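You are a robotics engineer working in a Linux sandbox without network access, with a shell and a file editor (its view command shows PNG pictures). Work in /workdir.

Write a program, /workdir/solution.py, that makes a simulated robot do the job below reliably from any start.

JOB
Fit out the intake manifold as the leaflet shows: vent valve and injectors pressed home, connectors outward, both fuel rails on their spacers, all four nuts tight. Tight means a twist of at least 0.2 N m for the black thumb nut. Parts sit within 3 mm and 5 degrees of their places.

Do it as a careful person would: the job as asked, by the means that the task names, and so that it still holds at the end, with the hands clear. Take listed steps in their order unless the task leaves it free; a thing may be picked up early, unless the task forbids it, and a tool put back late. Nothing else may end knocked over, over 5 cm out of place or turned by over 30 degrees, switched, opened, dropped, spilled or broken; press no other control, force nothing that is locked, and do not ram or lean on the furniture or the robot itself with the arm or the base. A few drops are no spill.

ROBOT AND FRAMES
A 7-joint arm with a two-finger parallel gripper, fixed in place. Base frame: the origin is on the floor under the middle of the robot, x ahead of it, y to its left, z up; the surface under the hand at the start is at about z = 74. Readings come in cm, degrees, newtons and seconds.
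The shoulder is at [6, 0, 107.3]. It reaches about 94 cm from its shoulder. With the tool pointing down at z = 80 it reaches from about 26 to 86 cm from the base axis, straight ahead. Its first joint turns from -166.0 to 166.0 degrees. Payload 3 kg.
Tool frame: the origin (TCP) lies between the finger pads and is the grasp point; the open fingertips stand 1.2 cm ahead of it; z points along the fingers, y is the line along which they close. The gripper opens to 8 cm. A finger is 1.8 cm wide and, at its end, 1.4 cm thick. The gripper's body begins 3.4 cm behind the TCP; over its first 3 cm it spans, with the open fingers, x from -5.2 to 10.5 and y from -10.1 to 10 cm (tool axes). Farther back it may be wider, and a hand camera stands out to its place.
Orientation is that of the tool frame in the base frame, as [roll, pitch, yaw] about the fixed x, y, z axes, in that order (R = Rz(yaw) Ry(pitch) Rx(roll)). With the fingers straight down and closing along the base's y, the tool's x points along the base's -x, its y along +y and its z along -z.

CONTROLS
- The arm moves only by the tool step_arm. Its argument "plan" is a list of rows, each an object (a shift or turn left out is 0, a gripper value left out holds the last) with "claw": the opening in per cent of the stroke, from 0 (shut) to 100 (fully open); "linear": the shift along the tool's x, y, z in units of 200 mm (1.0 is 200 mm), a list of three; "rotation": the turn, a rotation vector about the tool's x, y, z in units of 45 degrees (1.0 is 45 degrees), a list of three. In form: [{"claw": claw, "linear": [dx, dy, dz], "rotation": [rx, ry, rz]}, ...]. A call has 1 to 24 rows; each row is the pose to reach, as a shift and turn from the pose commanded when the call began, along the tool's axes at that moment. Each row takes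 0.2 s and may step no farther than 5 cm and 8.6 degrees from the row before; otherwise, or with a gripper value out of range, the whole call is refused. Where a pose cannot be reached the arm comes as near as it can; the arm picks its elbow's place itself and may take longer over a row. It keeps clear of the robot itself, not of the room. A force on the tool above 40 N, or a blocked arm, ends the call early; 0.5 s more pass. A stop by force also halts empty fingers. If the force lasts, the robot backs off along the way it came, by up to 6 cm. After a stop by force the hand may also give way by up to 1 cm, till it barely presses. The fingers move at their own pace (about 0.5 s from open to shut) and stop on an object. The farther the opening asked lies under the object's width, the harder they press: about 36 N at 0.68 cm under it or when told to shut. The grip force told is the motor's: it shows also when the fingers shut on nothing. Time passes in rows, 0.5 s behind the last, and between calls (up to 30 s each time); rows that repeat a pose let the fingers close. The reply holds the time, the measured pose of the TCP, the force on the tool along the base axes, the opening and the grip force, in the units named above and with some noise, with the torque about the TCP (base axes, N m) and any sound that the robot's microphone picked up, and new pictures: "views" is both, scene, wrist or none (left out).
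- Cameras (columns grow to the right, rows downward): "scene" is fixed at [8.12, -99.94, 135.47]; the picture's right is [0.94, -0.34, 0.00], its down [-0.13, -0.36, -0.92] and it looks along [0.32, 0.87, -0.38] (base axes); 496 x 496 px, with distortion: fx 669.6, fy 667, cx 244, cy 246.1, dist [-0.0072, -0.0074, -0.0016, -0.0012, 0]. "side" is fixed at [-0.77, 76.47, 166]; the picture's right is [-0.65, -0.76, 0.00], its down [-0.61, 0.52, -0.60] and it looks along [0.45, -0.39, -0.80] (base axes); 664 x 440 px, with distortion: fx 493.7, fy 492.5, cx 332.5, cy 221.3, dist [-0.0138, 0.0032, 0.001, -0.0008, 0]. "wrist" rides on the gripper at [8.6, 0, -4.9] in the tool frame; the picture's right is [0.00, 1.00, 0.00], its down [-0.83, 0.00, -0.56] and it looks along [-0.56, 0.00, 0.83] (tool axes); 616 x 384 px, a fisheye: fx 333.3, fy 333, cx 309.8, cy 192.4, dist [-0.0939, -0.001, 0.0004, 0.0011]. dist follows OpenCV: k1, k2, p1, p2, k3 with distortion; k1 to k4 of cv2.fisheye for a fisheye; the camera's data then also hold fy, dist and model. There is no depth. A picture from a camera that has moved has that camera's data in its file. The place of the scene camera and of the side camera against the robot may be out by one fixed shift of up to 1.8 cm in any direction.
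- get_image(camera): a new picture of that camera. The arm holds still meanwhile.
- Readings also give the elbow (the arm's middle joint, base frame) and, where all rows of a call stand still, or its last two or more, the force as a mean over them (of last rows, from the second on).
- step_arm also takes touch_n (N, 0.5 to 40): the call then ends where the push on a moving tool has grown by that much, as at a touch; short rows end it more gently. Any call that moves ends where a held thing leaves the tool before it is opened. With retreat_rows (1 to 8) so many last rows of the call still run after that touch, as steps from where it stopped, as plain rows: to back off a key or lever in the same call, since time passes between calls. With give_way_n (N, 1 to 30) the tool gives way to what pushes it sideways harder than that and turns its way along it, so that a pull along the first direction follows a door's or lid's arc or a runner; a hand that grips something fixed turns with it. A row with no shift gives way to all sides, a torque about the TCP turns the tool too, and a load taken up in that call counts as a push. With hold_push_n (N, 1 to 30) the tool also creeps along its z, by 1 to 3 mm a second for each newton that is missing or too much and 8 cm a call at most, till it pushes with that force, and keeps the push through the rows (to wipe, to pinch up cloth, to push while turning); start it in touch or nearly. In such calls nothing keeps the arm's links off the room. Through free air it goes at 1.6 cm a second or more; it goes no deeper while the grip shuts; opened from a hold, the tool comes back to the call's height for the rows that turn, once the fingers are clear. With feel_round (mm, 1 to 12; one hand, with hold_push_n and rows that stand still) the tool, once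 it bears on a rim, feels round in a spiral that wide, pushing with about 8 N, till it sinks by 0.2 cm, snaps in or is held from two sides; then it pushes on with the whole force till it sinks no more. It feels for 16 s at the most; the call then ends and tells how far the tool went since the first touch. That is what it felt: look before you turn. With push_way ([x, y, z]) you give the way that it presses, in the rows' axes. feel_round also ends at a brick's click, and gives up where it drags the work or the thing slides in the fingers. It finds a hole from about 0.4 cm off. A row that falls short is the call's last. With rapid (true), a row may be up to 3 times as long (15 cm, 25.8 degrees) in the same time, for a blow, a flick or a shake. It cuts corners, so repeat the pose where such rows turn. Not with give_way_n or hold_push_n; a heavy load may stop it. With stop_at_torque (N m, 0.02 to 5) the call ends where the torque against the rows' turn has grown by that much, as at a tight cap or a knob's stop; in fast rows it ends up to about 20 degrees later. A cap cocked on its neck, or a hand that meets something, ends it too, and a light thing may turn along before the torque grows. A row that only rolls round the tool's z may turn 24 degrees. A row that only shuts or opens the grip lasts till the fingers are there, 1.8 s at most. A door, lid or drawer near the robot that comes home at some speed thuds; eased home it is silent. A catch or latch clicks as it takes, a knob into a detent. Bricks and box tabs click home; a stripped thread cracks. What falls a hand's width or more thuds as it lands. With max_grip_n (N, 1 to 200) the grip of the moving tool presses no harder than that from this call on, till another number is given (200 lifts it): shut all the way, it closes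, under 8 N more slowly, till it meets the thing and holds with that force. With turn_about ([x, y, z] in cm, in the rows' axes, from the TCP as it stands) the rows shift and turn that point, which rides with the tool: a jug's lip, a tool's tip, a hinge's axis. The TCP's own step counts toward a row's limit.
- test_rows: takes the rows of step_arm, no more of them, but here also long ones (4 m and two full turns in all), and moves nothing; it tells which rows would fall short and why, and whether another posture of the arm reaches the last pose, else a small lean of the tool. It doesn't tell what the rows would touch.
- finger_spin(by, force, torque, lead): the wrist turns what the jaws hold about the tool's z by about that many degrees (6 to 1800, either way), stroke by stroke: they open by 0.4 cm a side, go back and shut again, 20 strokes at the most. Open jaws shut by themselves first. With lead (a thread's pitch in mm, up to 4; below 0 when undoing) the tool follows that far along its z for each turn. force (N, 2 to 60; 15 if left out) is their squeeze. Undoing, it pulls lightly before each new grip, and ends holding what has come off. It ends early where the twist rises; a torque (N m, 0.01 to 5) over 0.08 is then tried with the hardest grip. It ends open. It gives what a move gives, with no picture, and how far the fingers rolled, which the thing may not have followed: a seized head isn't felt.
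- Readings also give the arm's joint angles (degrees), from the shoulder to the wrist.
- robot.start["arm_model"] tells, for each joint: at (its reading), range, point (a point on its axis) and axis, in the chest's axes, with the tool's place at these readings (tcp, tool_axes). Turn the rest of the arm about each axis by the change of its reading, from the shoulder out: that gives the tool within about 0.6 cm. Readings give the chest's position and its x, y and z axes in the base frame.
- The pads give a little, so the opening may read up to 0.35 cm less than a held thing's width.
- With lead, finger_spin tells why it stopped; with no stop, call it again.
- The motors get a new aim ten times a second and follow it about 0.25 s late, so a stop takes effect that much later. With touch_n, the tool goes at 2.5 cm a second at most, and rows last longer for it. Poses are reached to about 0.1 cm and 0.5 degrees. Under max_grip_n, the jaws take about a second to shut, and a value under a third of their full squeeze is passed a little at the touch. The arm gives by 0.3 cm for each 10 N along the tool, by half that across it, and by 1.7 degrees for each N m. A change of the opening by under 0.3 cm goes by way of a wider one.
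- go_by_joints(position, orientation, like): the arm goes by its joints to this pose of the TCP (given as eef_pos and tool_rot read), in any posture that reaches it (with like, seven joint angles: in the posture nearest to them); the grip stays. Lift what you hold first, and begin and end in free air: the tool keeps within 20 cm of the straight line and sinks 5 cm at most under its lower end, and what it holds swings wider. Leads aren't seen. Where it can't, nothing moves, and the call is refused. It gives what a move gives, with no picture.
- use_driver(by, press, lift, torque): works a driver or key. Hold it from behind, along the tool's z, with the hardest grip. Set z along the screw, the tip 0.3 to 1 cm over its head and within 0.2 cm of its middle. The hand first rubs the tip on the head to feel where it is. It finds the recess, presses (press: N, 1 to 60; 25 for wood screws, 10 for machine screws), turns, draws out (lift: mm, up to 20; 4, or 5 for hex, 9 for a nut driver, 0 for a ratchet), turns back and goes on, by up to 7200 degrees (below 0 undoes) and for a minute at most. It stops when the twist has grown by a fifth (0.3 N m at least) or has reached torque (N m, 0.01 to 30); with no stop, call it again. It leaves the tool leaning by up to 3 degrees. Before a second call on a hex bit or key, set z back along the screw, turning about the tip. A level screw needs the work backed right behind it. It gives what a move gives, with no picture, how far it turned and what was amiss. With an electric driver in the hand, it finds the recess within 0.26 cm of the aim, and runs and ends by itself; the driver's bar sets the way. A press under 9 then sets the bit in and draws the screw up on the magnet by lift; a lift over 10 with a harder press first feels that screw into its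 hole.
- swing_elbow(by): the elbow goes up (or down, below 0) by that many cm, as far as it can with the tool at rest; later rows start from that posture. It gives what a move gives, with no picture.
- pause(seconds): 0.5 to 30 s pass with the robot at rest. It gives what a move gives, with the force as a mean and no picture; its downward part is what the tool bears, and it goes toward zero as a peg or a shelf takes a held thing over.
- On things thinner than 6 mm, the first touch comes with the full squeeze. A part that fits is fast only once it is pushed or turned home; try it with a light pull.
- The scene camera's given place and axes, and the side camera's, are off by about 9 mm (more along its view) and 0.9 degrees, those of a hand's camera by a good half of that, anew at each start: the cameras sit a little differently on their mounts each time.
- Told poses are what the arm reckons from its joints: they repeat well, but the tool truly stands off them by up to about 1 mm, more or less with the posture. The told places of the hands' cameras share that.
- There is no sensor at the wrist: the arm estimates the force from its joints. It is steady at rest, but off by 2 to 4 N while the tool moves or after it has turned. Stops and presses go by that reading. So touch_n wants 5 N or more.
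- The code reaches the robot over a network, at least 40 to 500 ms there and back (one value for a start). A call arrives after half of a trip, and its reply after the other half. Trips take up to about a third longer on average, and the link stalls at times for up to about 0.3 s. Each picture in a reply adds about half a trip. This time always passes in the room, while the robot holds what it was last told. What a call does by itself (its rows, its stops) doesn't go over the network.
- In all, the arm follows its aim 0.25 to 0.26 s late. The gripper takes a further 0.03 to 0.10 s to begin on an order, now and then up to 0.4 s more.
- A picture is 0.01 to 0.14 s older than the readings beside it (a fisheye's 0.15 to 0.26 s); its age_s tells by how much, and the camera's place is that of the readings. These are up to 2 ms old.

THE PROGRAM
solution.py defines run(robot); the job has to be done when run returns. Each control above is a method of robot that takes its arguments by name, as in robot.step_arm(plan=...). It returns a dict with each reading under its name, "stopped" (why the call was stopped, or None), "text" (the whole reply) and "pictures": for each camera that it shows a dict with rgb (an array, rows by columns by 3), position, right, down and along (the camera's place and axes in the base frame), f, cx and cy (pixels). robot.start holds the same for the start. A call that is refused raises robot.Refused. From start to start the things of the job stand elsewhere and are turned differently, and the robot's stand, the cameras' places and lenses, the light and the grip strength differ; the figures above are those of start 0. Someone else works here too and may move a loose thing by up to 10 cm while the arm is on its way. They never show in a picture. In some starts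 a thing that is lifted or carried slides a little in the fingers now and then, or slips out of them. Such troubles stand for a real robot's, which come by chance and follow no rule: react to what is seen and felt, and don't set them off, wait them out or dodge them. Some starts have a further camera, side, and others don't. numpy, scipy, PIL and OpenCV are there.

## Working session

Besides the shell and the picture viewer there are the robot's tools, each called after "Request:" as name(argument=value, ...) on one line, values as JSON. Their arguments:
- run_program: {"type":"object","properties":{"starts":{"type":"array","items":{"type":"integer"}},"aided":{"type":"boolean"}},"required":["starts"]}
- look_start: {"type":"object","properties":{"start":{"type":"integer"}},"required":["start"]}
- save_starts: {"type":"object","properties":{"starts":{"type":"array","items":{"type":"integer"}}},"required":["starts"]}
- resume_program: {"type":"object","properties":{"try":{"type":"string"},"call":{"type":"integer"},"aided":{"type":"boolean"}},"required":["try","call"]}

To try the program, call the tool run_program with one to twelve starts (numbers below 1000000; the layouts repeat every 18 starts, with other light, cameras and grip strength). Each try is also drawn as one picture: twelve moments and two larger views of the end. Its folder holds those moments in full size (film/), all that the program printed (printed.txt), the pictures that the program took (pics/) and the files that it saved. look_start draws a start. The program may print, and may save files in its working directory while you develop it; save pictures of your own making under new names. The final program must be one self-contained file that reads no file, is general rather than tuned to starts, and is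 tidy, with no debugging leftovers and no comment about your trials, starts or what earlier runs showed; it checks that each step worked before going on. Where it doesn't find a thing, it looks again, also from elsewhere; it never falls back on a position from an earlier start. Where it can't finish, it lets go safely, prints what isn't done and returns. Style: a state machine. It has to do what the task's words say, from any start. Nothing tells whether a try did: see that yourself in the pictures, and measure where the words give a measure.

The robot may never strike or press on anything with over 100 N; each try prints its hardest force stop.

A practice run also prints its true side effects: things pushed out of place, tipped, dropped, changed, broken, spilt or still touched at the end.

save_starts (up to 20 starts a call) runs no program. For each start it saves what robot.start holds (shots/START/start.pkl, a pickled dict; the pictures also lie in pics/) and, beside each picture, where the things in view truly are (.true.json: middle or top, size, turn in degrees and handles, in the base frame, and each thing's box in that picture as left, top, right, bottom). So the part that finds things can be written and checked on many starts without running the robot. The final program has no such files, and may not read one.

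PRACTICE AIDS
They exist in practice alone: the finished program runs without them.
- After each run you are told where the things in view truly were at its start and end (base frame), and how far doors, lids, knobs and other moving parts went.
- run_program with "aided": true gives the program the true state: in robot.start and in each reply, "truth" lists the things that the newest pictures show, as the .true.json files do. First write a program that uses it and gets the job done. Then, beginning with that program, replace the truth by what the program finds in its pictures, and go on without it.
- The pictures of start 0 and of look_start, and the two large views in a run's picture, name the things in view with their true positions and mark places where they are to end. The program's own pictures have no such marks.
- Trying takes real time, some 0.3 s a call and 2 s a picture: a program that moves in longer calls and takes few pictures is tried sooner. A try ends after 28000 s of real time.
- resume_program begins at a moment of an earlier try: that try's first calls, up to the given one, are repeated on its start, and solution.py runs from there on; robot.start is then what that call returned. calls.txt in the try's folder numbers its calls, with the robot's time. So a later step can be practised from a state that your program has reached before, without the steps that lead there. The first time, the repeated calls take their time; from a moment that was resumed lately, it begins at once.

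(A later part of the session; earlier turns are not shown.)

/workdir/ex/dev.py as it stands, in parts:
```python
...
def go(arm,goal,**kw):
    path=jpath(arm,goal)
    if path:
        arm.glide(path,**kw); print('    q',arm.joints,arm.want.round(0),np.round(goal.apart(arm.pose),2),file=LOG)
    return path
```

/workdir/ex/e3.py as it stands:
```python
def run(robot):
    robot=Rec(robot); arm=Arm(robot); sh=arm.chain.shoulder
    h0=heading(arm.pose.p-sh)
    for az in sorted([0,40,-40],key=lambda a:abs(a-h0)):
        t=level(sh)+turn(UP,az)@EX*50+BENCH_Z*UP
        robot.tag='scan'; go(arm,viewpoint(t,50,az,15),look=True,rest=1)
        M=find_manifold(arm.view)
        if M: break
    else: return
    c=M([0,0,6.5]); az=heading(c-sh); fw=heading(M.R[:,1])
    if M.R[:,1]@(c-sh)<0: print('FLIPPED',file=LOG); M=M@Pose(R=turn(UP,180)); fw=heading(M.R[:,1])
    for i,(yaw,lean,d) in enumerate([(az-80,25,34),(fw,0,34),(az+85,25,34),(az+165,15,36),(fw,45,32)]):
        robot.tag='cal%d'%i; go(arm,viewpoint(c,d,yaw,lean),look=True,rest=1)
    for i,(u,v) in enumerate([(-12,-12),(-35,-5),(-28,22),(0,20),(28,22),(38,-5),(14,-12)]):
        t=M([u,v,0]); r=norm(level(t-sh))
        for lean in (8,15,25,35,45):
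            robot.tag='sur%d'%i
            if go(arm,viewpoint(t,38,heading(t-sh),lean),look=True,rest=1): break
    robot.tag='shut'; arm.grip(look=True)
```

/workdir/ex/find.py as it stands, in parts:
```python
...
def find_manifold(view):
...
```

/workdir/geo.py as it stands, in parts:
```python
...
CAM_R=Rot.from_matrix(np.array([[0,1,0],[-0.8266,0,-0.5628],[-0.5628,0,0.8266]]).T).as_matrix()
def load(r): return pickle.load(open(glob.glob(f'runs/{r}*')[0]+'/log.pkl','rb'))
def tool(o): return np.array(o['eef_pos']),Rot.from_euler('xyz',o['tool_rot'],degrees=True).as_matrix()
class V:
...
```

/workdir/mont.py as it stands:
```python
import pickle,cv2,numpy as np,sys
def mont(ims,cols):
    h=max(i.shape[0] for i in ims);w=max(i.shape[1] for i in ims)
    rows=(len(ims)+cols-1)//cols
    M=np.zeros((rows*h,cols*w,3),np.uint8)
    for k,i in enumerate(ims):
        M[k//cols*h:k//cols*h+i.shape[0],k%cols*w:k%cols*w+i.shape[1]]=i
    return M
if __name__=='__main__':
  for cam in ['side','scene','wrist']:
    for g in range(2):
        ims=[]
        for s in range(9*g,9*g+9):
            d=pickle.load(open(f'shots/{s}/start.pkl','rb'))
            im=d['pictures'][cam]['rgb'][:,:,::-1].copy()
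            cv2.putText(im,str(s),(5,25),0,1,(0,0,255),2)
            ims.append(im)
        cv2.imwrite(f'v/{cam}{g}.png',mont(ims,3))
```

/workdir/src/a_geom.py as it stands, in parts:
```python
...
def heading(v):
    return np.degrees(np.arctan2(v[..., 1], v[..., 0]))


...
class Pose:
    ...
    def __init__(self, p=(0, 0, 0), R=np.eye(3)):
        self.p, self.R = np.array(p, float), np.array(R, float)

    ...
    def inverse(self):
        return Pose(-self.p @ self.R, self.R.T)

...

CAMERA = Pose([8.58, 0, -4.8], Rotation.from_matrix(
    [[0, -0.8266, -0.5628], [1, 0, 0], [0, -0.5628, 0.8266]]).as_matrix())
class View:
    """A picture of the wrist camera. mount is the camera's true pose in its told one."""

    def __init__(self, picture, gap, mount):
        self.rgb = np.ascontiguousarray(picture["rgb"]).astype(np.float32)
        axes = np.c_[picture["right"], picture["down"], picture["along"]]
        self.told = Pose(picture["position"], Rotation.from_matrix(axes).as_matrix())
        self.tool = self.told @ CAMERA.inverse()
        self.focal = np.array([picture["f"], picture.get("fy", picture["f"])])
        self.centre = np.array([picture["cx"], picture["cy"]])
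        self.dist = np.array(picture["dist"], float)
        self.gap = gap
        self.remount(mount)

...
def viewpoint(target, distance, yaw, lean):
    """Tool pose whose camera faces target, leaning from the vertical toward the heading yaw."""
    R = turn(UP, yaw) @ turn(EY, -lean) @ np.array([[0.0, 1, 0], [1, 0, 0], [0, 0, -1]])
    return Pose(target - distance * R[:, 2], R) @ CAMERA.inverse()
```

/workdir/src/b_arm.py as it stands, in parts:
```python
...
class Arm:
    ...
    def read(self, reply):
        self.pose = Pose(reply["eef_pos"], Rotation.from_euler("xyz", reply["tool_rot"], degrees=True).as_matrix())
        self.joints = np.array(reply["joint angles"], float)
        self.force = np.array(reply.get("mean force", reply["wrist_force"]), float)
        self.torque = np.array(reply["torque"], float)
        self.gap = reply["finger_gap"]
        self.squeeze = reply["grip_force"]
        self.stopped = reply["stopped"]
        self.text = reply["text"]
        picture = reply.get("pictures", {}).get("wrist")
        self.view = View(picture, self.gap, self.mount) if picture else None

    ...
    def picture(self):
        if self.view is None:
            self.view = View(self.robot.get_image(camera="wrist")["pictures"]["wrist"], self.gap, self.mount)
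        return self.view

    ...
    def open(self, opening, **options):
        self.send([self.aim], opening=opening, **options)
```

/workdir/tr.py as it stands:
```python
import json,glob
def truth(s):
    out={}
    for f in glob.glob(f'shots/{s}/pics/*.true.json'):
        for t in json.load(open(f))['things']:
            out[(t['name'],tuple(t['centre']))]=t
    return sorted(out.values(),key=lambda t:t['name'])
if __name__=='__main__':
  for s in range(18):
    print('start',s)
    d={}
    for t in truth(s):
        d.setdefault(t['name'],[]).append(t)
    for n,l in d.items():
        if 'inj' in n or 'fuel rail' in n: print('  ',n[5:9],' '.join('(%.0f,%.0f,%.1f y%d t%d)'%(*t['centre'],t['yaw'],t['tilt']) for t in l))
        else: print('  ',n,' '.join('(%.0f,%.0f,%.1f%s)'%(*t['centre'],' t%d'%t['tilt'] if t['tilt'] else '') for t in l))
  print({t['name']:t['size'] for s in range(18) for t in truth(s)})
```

```bash
cd /workdir; python3 - <<'E'
from geo import *
from tr import truth
for s in list(range(18,36))+[41,59]:
    d=pickle.load(open(f'shots/{s}/start.pkl','rb')); v=V(d); p,R=tool(d); P=v.pic
    a={tuple(t['centre']) for t in truth(s)}; b={tuple(t['centre']) for t in truth(s%18)}
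    print(s,(R.T@(v.p0-p)).round(2),Rot.from_matrix(CAM_R.T@R.T@v.R0).as_rotvec(degrees=True).round(1),P['f'],list(d['pictures']),len(a),len(a&b),v.im[:250,100:500].mean((0,1)).round())
E
```

```text
18 [ 8.58  0.05 -4.76] [ 0.  -0.1  0. ] 333.3 ['scene', 'wrist', 'side'] 16 16 [73. 81. 72.]
19 [ 8.62 -0.06 -4.79] [ 0.2 -0.1  0. ] 333.3 ['scene', 'wrist', 'side'] 16 12 [81. 86. 85.]
20 [ 8.61  0.01 -4.81] [ 0.1 -0.  -0.1] 333.3 ['scene', 'wrist', 'side'] 16 14 [80. 83. 76.]
21 [ 8.58  0.   -4.81] [-0.  0.  0.] 333.3 ['scene', 'wrist', 'side'] 16 16 [84. 91. 82.]
22 [ 8.62 -0.01 -4.8 ] [ 0.  -0.1  0.1] 333.3 ['scene', 'wrist', 'side'] 16 10 [73. 81. 80.]
23 [ 8.59  0.   -4.8 ] [-0.  0. -0.] 333.3 ['scene', 'wrist', 'side'] 16 12 [93. 95. 81.]
24 [ 8.61 -0.03 -4.82] [0.1 0.  0.1] 333.3 ['scene', 'wrist', 'side'] 16 16 [86. 87. 73.]
25 [ 8.62 -0.   -4.8 ] [ 0.1 -0.   0.1] 333.3 ['scene', 'wrist', 'side'] 16 16 [82. 91. 89.]
26 [ 8.57  0.01 -4.8 ] [ 0. -0.  0.] 333.3 ['scene', 'wrist', 'side'] 16 12 [106. 122. 119.]
27 [ 8.6  -0.01 -4.8 ] [0. 0. 0.] 333.3 ['scene', 'wrist', 'side'] 16 16 [71. 79. 76.]
28 [ 8.61 -0.02 -4.8 ] [ 0. -0.  0.] 333.3 ['scene', 'wrist', 'side'] 16 16 [87. 87. 69.]
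29 [ 8.6  -0.01 -4.78] [-0.  0. -0.] 333.3 ['scene', 'wrist', 'side'] 16 16 [92. 93. 82.]
30 [ 8.62 -0.04 -4.81] [ 0.  -0.1  0. ] 333.3 ['scene', 'wrist', 'side'] 16 12 [89. 88. 72.]
31 [ 8.61  0.04 -4.77] [ 0.  0. -0.] 333.3 ['scene', 'wrist', 'side'] 16 16 [74. 77. 64.]
32 [ 8.62  0.06 -4.78] [0.1 0.  0.1] 333.3 ['scene', 'wrist', 'side'] 16 14 [59. 67. 56.]
33 [ 8.62 -0.04 -4.77] [ 0.1  0.1 -0. ] 333.3 ['scene', 'wrist', 'side'] 16 16 [73. 75. 67.]
34 [ 8.63  0.02 -4.8 ] [-0.  0.  0.] 333.3 ['scene', 'wrist', 'side'] 16 16 [73. 85. 81.]
35 [ 8.57 -0.04 -4.8 ] [ 0.1 -0.1 -0. ] 333.3 ['scene', 'wrist', 'side'] 16 16 [86. 90. 74.]
41 [ 8.59  0.   -4.81] [ 0.1  0.1 -0.1] 333.3 ['scene', 'wrist', 'side'] 16 12 [74. 78. 71.]
59 [ 8.62  0.02 -4.81] [-0.1  0.  -0. ] 333.3 ['scene', 'wrist', 'side'] 16 16 [76. 80. 72.]
```

```bash
cd /workdir; python3 - <<'E'
from tr import truth
for s in (22,23,19):
    f=lambda s:{(t['name'][-6:],*t['centre'],t['tilt']) for t in truth(s)}
    print(s,sorted(f(s)-f(s%18)),'\n  ',sorted(f(s%18)-f(s)))
import re
p='src/a_geom.py'; s=open(p).read()
s=s.replace('[8.58, 0, -4.8]','[8.6, 0, -4.8]').replace('def __init__(self, picture, gap, mount)','def __init__(self, picture, tool, gap, mount)').replace('self.tool = self.told @ CAMERA.inverse()','self.tool = tool'); open(p,'w').write(s)
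p='src/b_arm.py'; s=open(p).read()
s=s.replace('View(picture, self.gap','View(picture, self.pose, self.gap').replace('''self.view = View(self.robot.get_image(camera="wrist")["pictures"]["wrist"], self.gap, self.mount)''','''picture = self.robot.get_image(camera="wrist")["pictures"]["wrist"]
            self.view = View(picture, self.pose, self.gap, self.mount)'''); open(p,'w').write(s)
p='ex/e3.py'; s=open(p).read()
s=s.replace("    c=M([0,0,6.5])","""    robot.tag='scan2'; go(arm,viewpoint(M.p,46,heading(M.p-sh),10),look=True,rest=1); M=find_manifold(arm.view) or M
    c=M([0,0,6.5])""").replace("(fw,0,34),",""); open(p,'w').write(s)
E
cat src/a_geom.py src/b_arm.py ex/find.py ex/dev.py ex/e3.py > solution.py
```

```text
22 [('jector', 32.6, 24.9, 74.9, 90), ('jector', 36.7, 57.5, 74.9, 90), ('jector', 42.5, 73.8, 74.9, 90), ('l rail', 80.0, 29.8, 75.2, 0), ('spacer', 53.7, 4.9, 75.5, 0), ('spacer', 73.4, 28.2, 75.5, 0)] 
   [('jector', 32.6, 25.0, 74.9, 90), ('jector', 36.7, 57.6, 74.9, 90), ('jector', 42.5, 73.9, 74.9, 90), ('l rail', 80.0, 29.9, 75.2, 0), ('spacer', 53.7, 5.0, 75.5, 0), ('spacer', 73.4, 28.3, 75.5, 0)]
23 [('jector', 16.2, 54.5, 74.9, 90), ('jector', 35.7, 22.8, 74.9, 90), ('jector', 42.7, 55.8, 74.9, 90), ('l rail', 43.0, 68.3, 75.2, 0)] 
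   [('jector', 16.3, 54.5, 74.9, 90), ('jector', 35.7, 22.7, 74.9, 90), ('jector', 42.8, 55.8, 74.9, 90), ('l rail', 43.1, 68.3, 75.2, 0)]
19 [('jector', 8.9, 46.8, 74.9, 90), ('jector', 41.5, 78.9, 74.9, 90), ('l rail', 39.2, 70.0, 75.2, 0), ('spacer', 49.8, 6.6, 75.5, 0)] 
   [('jector', 8.8, 46.8, 74.9, 90), ('jector', 41.4, 78.9, 74.9, 90), ('l rail', 39.1, 70.0, 75.2, 0), ('spacer', 49.8, 6.7, 75.5, 0)]
```

Request:
run_program(starts=[0,2], aided=true)

```text
start 0: the program ran to its end; ended at 45 s after 15 calls; force stops 0; side effects: none; picture: runs/005_start0/film.png
truly, at the start (base frame, cm): rail spacer middle [53.7, 1.7, 75.5], turned 69.0 degrees; rail spacer middle [65.6, -3.4, 75.5], turned -90.0 degrees; rail spacer middle [32.5, -15.7, 75.5], turned -60.0 degrees; rail spacer middle [61.0, -0.4, 75.5], turned -83.0 degrees; fuel rail middle [72.8, 47.8, 75.2], turned -88.0 degrees; fuel rail middle [73.2, 0.5, 75.2], turned -92.0 degrees; fuel injector middle [33.2, 40.2, 74.9], turned -81.0 degrees; fuel injector middle [34.0, 56.7, 74.9], turned 0.0 degrees; fuel injector middle [35.3, 45.8, 74.9], turned 102.0 degrees; fuel injector middle [56.9, 69.8, 74.9], turned -165.0 degrees; fuel injector middle [33.5, 28.7, 74.9], turned 109.0 degrees; fuel injector middle [64.2, 50.1, 74.9], turned 67.0 degrees; fuel injector middle [46.8, 69.3, 74.9], turned 120.0 degrees; fuel injector middle [69.5, 23.9, 74.9], turned 46.0 degrees; black thumb nut middle [55.4, -6.2, 75.6], turned 177.0 degrees; black thumb nut middle [58.8, -25.4, 74.8], turned 117.0 degrees
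truly, at the end (base frame, cm): rail spacer middle [53.7, 1.7, 75.5], turned 69.0 degrees; rail spacer middle [65.6, -3.4, 75.5], turned -90.0 degrees; rail spacer middle [32.5, -15.7, 75.5], turned -60.0 degrees; rail spacer middle [61.0, -0.4, 75.5], turned -83.0 degrees; fuel rail middle [72.8, 47.8, 75.2], turned -88.0 degrees; fuel rail middle [73.2, 0.5, 75.2], turned -92.0 degrees; fuel injector middle [33.2, 40.2, 74.9], turned -81.0 degrees; fuel injector middle [34.0, 56.7, 74.9], turned 0.0 degrees; fuel injector middle [35.3, 45.8, 74.9], turned 102.0 degrees; fuel injector middle [56.9, 69.8, 74.9], turned -165.0 degrees; fuel injector middle [33.5, 28.7, 74.9], turned 109.0 degrees; fuel injector middle [64.2, 50.1, 74.9], turned 67.0 degrees; fuel injector middle [46.8, 69.3, 74.9], turned 120.0 degrees; fuel injector middle [69.5, 23.9, 74.9], turned 46.0 degrees; black thumb nut middle [55.4, -6.2, 75.6], turned 177.0 degrees; black thumb nut middle [58.8, -25.4, 74.8], turned 117.0 degrees

start 2: the program ran to its end; ended at 41 s after 14 calls; force stops 0; side effects: none; picture: runs/005_start2/film.png
truly, at the start (base frame, cm): rail spacer middle [56.2, 4.5, 75.5], turned -76.0 degrees; rail spacer middle [60.8, 3.2, 75.5], turned -53.0 degrees; rail spacer middle [60.3, -2.5, 75.5], turned 156.0 degrees; fuel rail middle [58.3, 60.0, 75.2], turned -43.0 degrees; fuel rail middle [90.0, 27.8, 75.2], turned -46.0 degrees; fuel injector middle [35.9, 68.4, 74.9], turned 92.0 degrees; fuel injector middle [31.1, 60.9, 74.9], turned 121.0 degrees; fuel injector middle [21.8, 49.3, 74.9], turned -48.0 degrees; fuel injector middle [18.8, 39.4, 74.9], turned 76.0 degrees; fuel injector middle [15.0, 47.3, 74.9], turned -104.0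 degrees; fuel injector middle [33.2, 24.4, 74.9], turned 111.0 degrees; fuel injector middle [46.0, 59.7, 74.9], turned 94.0 degrees; fuel injector middle [20.2, 56.1, 74.9], turned 82.0 degrees; black thumb nut middle [90.8, 14.0, 74.8], turned -157.0 degrees; black thumb nut middle [50.9, 9.9, 74.8], turned -144.0 degrees; black thumb nut middle [66.5, -3.2, 74.8], turned -15.0 degrees
truly, at the end (base frame, cm): rail spacer middle [56.2, 4.5, 75.5], turned -76.0 degrees; rail spacer middle [60.8, 3.2, 75.5], turned -53.0 degrees; rail spacer middle [60.3, -2.5, 75.5], turned 156.0 degrees; fuel rail middle [58.3, 60.0, 75.2], turned -43.0 degrees; fuel rail middle [90.0, 27.8, 75.2], turned -46.0 degrees; fuel injector middle [35.9, 68.4, 74.9], turned 92.0 degrees; fuel injector middle [31.1, 60.9, 74.9], turned 121.0 degrees; fuel injector middle [21.8, 49.3, 74.9], turned -48.0 degrees; fuel injector middle [18.8, 39.4, 74.9], turned 76.0 degrees; fuel injector middle [15.0, 47.3, 74.9], turned -104.0 degrees; fuel injector middle [33.2, 24.4, 74.9], turned 111.0 degrees; fuel injector middle [46.0, 59.7, 74.9], turned 94.0 degrees; fuel injector middle [20.2, 56.1, 74.9], turned 82.0 degrees; black thumb nut middle [90.8, 14.0, 74.8], turned -157.0 degrees; black thumb nut middle [50.9, 9.9, 74.8], turned -144.0 degrees; black thumb nut middle [66.5, -3.2, 74.8], turned -15.0 degrees
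```

```bash
cd /workdir; ls -l --time-style=full-iso runs/00[45]*/{solution.py,log.txt} | cut -c30-; cat runs/005*/log.txt | cut -c1-130
```

```text
4 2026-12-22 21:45:18.273779447 +0000 runs/005_start0/log.txt
6 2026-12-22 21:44:20.074002398 +0000 runs/005_start0/solution.py
0 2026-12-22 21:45:15.145779315 +0000 runs/005_start2/log.txt
6 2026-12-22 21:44:19.334527499 +0000 runs/005_start2/solution.py
  #1 6P  t=2/3(3.3) p=[49.63, 0.02, 114.94] F=[0.3, 1.6, -2.3] gap=8.00/0  
    q [  5.   -9.7  -4.5 115.4  -0.6  93.3   0.6] [ -0. -10.   0. 115.   0.  94.   0.] [0.03 0.3 ]
manifold 6.8 [50.4 23.8 73.7] [0.47 0.03]
  #2 8P  t=5/8(4.1) p=[48.54, 22.79, 111.13] F=[1.0, 0.9, 0.3] gap=8.00/0  
    q [ 18.6   2.7   9.9 106.5  -0.5  94.9   0.5] [ 28.   3.   0. 106.   0.  95.   0.] [0.03 0.19]
manifold 7.8 [50.7 23.8 73.5] [0.44 0.07]
  #3 13P  t=8/12(4.2) p=[46.59, 28.99, 104.7] F=[0.7, 1.4, -3.1] gap=8.00/0  
    q [ 19.5  -6.3  13.  129.4  12.5  58.4  77.6] [ 31.  -6.   2. 130.  11.  58.  79.] [0.05 0.12]
  #4 23P  t=14/17(5.2) p=[53.3, 17.63, 104.63] F=[0.2, 0.5, 2.3] gap=8.00/0  
    q [ 20.2  -5.6   2.9 129.1 -10.7  57.1 -84.1] [ 25.  -6.  -2. 129. -11.  57. -84.] [0.05 0.11]
  #5 13P  t=17/21(3.7) p=[53.42, 24.39, 107.35] F=[0.1, 0.1, 1.9] gap=8.00/0  
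    q [ 2.810e+01 -1.040e+01 -1.000e-01  1.361e+02 -8.700e+00  3.600e+01
 -1.585e+02] [  29.  -10.   -1.  136.   -9.   36. -159.] [0.05 0.23]
  #6 24  t=23/25(3.6) p=[37.94, 23.76, 99.76] F=[-1.2, 0.3, -0.1] gap=8.00/0  
  #7 3P  t=24/28(3.1) p=[37.41, 23.72, 99.48] F=[0.4, 0.2, -1.2] gap=8.00/0  
    q [  7.6 -28.9  33.9 158.6  14.2  38.3  28.5] [ 40. -25.  -1. 159. -12.  38.  47.] [0.05 0.19]
  #8 11P  t=28/31(3.8) p=[38.88, 35.95, 103.01] F=[0.7, 1.8, -1.5] gap=8.00/0  
    q [ 14.7   9.5  34.4 111.9  -4.   86.4   3.6] [ 48.   8.   0. 112.   0.  86.   0.] [0.03 0.32]
unreachable [ 45.74805986  58.97936465 103.00275147] [[ 5.60619895e+01  1.18364524e+02 -5.80466557e-02  2.90000000e+01
  -2.02929823e-01  1.90054350e+02 -2.67218471e-01]]
  #9 8P  t=30/35(3.2) p=[43.66, 56.02, 102.78] F=[1.0, 1.7, 0.3] gap=8.00/0  
    q [ 37.2  44.5  31.7  61.8 -18.8  98.4   9.2] [56. 40.  0. 63. -0. 96.  0.] [0.09 0.27]
unreachable [ 72.84778622  52.03227307 103.00275147] [[ 3.74119010e+01  1.76701957e+01  5.33251876e-01  1.48683721e+02
   2.23410688e-01  3.34708588e+02 -6.98598746e-02]]
unreachable [ 70.00707551  49.82081989 102.81946062] [[ 3.74166349e+01  3.39478256e+01  4.46849699e-01  1.53453692e+02
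   3.42809660e-02  2.95806731e+02 -1.26565511e-01]]
unreachable [ 66.02661098  46.72208444 101.80098496] [[ 3.79009363e+01  5.15243071e+01  1.84906158e-04  4.68954363e+01
  -2.43501122e-03  9.29665666e+01  3.62733910e-03]]
  #10 8P  t=33/39(4.1) p=[62.23, 43.75, 99.92] F=[0.4, 1.5, 0.8] gap=8.00/0  
    q [ 17.9  35.2  26.3  82.5 -16.3  65.3   8.8] [38. 33.  0. 83. -0. 64.  0.] [0.03 0.11]
unreachable [ 71.01489554  23.94278542 103.00275147] [[ 2.02189688e+01  7.02914658e+01  4.18059809e-02  2.90000000e+01
  -4.23628254e-02  1.27574424e+02  5.93035951e-03]]
  #11 8P  t=35/42(3.5) p=[67.64, 22.66, 102.86] F=[0.1, 2.0, -0.4] gap=8.00/0  
    q [  5.6  37.   21.4  70.9 -11.2  93.5   6.1] [20. 35.  0. 71. -0. 93.  0.] [0.06 0.16]
  #12 9P  t=38/46(4.1) p=[73.11, -4.19, 102.93] F=[1.1, 2.0, -0.8] gap=8.00/0  
    q [ -8.8  50.4  11.   46.1  -7.2 110.5   2.8] [ -4.  50.   0.  46.  -0. 110.   0.] [0.09 0.21]
  #13 10P  t=41/51(4.3) p=[46.21, -14.35, 103.02] F=[1.6, 1.1, -2.2] gap=8.00/0  
    q [-2.370e+01 -2.100e+00  4.100e+00  1.246e+02  1.000e-01  8.360e+01
  1.000e-01] [-20.  -2.   0. 125.   0.  84.   0.] [0.04 0.24]
  #14 9P  t=43/55(4.3) p=[39.01, 9.79, 102.98] F=[1.3, 1.2, -1.4] gap=8.00/0  
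    q [ -7.8 -17.3  23.2 139.7   5.1  82.9  -5.5] [ 16. -16.   0. 140.   0.  82.   0.] [0.08 0.15]
  #15 1P {'max_grip_n': 200} t=45/58(2.5) p=[39.04, 9.78, 102.98] F=[1.0, 1.1, -1.1] gap=0.00/28  
  #1 12P  t=3/4(3.9) p=[39.36, 28.01, 114.97] F=[-0.1, 0.8, 0.8] gap=7.99/0  
    q [ 56.1  -9.9 -14.9 115.2  -2.   93.7   2. ] [ 40. -10.  -0. 115.   0.  94.  -0.] [0.05 0.05]
manifold 7.1 [49.8 36.  73. ] [-0.   -0.05]
  #2 6P  t=5/7(3.4) p=[48.21, 34.61, 110.34] F=[-0.3, 0.5, 0.4] gap=7.99/0  
    q [ 57.   15.2 -20.1  92.1   3.8  97.8  -3.2] [39. 14.  0. 92. -0. 98. -0.] [0.03 0.28]
manifold 7.8 [57.7 28.1 73.5] [0.02 0.46]
  #3 14P  t=9/12(4.3) p=[53.62, 33.29, 104.78] F=[0.3, 1.2, 0.1] gap=7.99/0  
    q [ 57.3   8.4 -26.  112.2  14.6  62.4  76. ] [ 31.   7.   2. 113.  10.  61.  79.] [0.07 0.31]
  #4 23P  t=14/16(4.4) p=[60.36, 21.97, 104.76] F=[-0.3, 2.0, 2.0] gap=7.99/0  
    q [ 45.3   8.6 -21.7 112.1  -7.2  60.4 -86.2] [ 26.   8.  -2. 112. -10.  60. -84.] [0.04 0.36]
  #5 13P  t=18/20(4.2) p=[60.44, 28.71, 107.49] F=[-1.3, 2.0, 1.4] gap=7.99/0  
    q [  41.8    3.2  -13.4  120.2   -6.5   38.1 -160.5] [  30.    3.   -1.  120.   -8.   38. -160.] [0.06 0.25]
  #6 21P  t=23/25(4.3) p=[48.41, 18.63, 99.61] F=[0.5, 1.3, 0.5] gap=7.99/0  
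    q [ 36.2 -13.  -13.5 148.    1.9  34.5 -24. ] [ 22. -12.   1. 148.   7.  35. -28.] [0.08 0.18]
  #7 8P  t=25/28(3.6) p=[40.97, 28.18, 103.06] F=[-0.3, 0.7, 0.2] gap=7.99/0  
    q [ 42.    1.5  -3.1 120.1   0.   84.4   0. ] [ 39.   2.  -0. 120.   0.  85.  -0.] [0.02 0.18]
  #8 8P  t=28/32(3.3) p=[29.44, 49.45, 103.07] F=[0.1, 0.6, 0.9] gap=7.99/0  
    q [55.2 18.7 10.8 97.2 -2.8 90.8  2.3] [65. 18.  0. 97. -0. 91. -0.] [0.03 0.12]
unreachable [ 53.47104969  63.66441119 103.05261449] [[ 5.19185605e+01  2.35946644e+01  1.43897933e+00  1.57991655e+02
   4.29482471e-01  3.11928094e+02 -5.51476807e-02]]
unreachable [ 51.31904052  60.7784072  102.86932364] [[ 5.31883273e+01  1.45333556e+02  2.23349042e+00  2.90000000e+01
  -2.40183213e+00  2.13249117e+02  1.05630935e-01]]
  #9 7P  t=30/35(3.2) p=[48.32, 56.73, 101.85] F=[-1.1, 0.4, 0.4] gap=7.99/0  
    q [50.6 39.2  4.  67.3 -2.3 83.2  1.2] [53. 39.  0. 68. -0. 83. -0.] [0.02 0.29]
unreachable [ 72.03798477  42.46732881 103.05261449] [[ 3.14428808e+01  2.30858193e+01  1.35173791e+00  1.57888047e+02
   3.81168800e-01  3.12235871e+02 -7.57073733e-02]]
unreachable [ 69.01012184  40.51996943 102.86932364] [[ 3.28312034e+01  1.21180656e+02 -5.01662615e-02  2.90000000e+01
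  -6.89981170e-01  1.90232512e+02 -7.73008048e-01]]
  #10 9P  t=33/39(3.7) p=[64.78, 37.74, 101.88] F=[-0.3, 1.0, -0.1] gap=7.99/0  
    q [34.5 36.6 -2.6 71.5  1.3 81.3 -0.6] [33. 37.  0. 71. -0. 81. -0.] [0.06 0.2 ]
unreachable [ 93.38245845  24.10890528 103.05261449] [[ 14.85164728  18.43214859   0.75451626 132.31390019   0.8546706
  358.62036986  -0.53603491]]
unreachable [ 89.91218384  23.15111795 102.86932364] [[ 1.46254496e+01  1.96421949e+01  8.84601097e-01  1.40728221e+02
   4.05196746e-01  3.39577350e+02 -2.67033870e-01]]
unreachable [ 85.04956089  21.80904589 101.85084798] [[ 1.54984812e+01  1.27948749e+02  6.07066596e-02  2.90000000e+01
  -9.87749757e-01  1.92534937e+02 -9.57580052e-01]]
  #11 8P  t=35/43(4.6) p=[80.44, 20.5, 99.97] F=[-0.2, 1.2, 0.8] gap=7.99/0  
    q [19.4 48.  -7.  57.   5.4 74.7 -2.1] [15. 48.  0. 57. -0. 74. -0.] [0.04 0.15]
unreachable [ 81.50700303  -2.20448098 103.05261449] [[-3.31708771e+00  5.02317803e+01  1.46389847e+00  1.57386633e+02
  -1.44242976e-01  2.69390640e+02 -3.85350649e-01]]
unreachable [ 77.90849787  -2.09996765 102.86932364] [[-1.66295778e+00  7.13395124e+01  4.42363422e-02  2.90000000e+01
  -4.78997882e-02  1.19903641e+02 -5.26446270e-03]]
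  #12 8P  t=38/48(4.5) p=[72.81, -1.99, 101.92] F=[0.0, 0.7, 1.0] gap=7.99/0  
    q [ 10.3  30.6 -15.5  82.3   7.7  77.5  -4.5] [-2. 30.  0. 82. -0. 77. -0.] [0.1  0.12]
  #13 7P  t=40/52(4.0) p=[59.46, 9.75, 103.14] F=[-0.4, 0.4, 0.4] gap=7.99/0  
    q [ 19.3  17.8 -10.2  98.3   2.5  90.3  -1.8] [10. 18.  0. 98. -0. 90. -0.] [0.11 0.26]
  #14 1P {'max_grip_n': 200} t=41/55(3.1) p=[59.47, 9.74, 103.13] F=[-0.8, 0.5, 0.2] gap=0.00/21  
```

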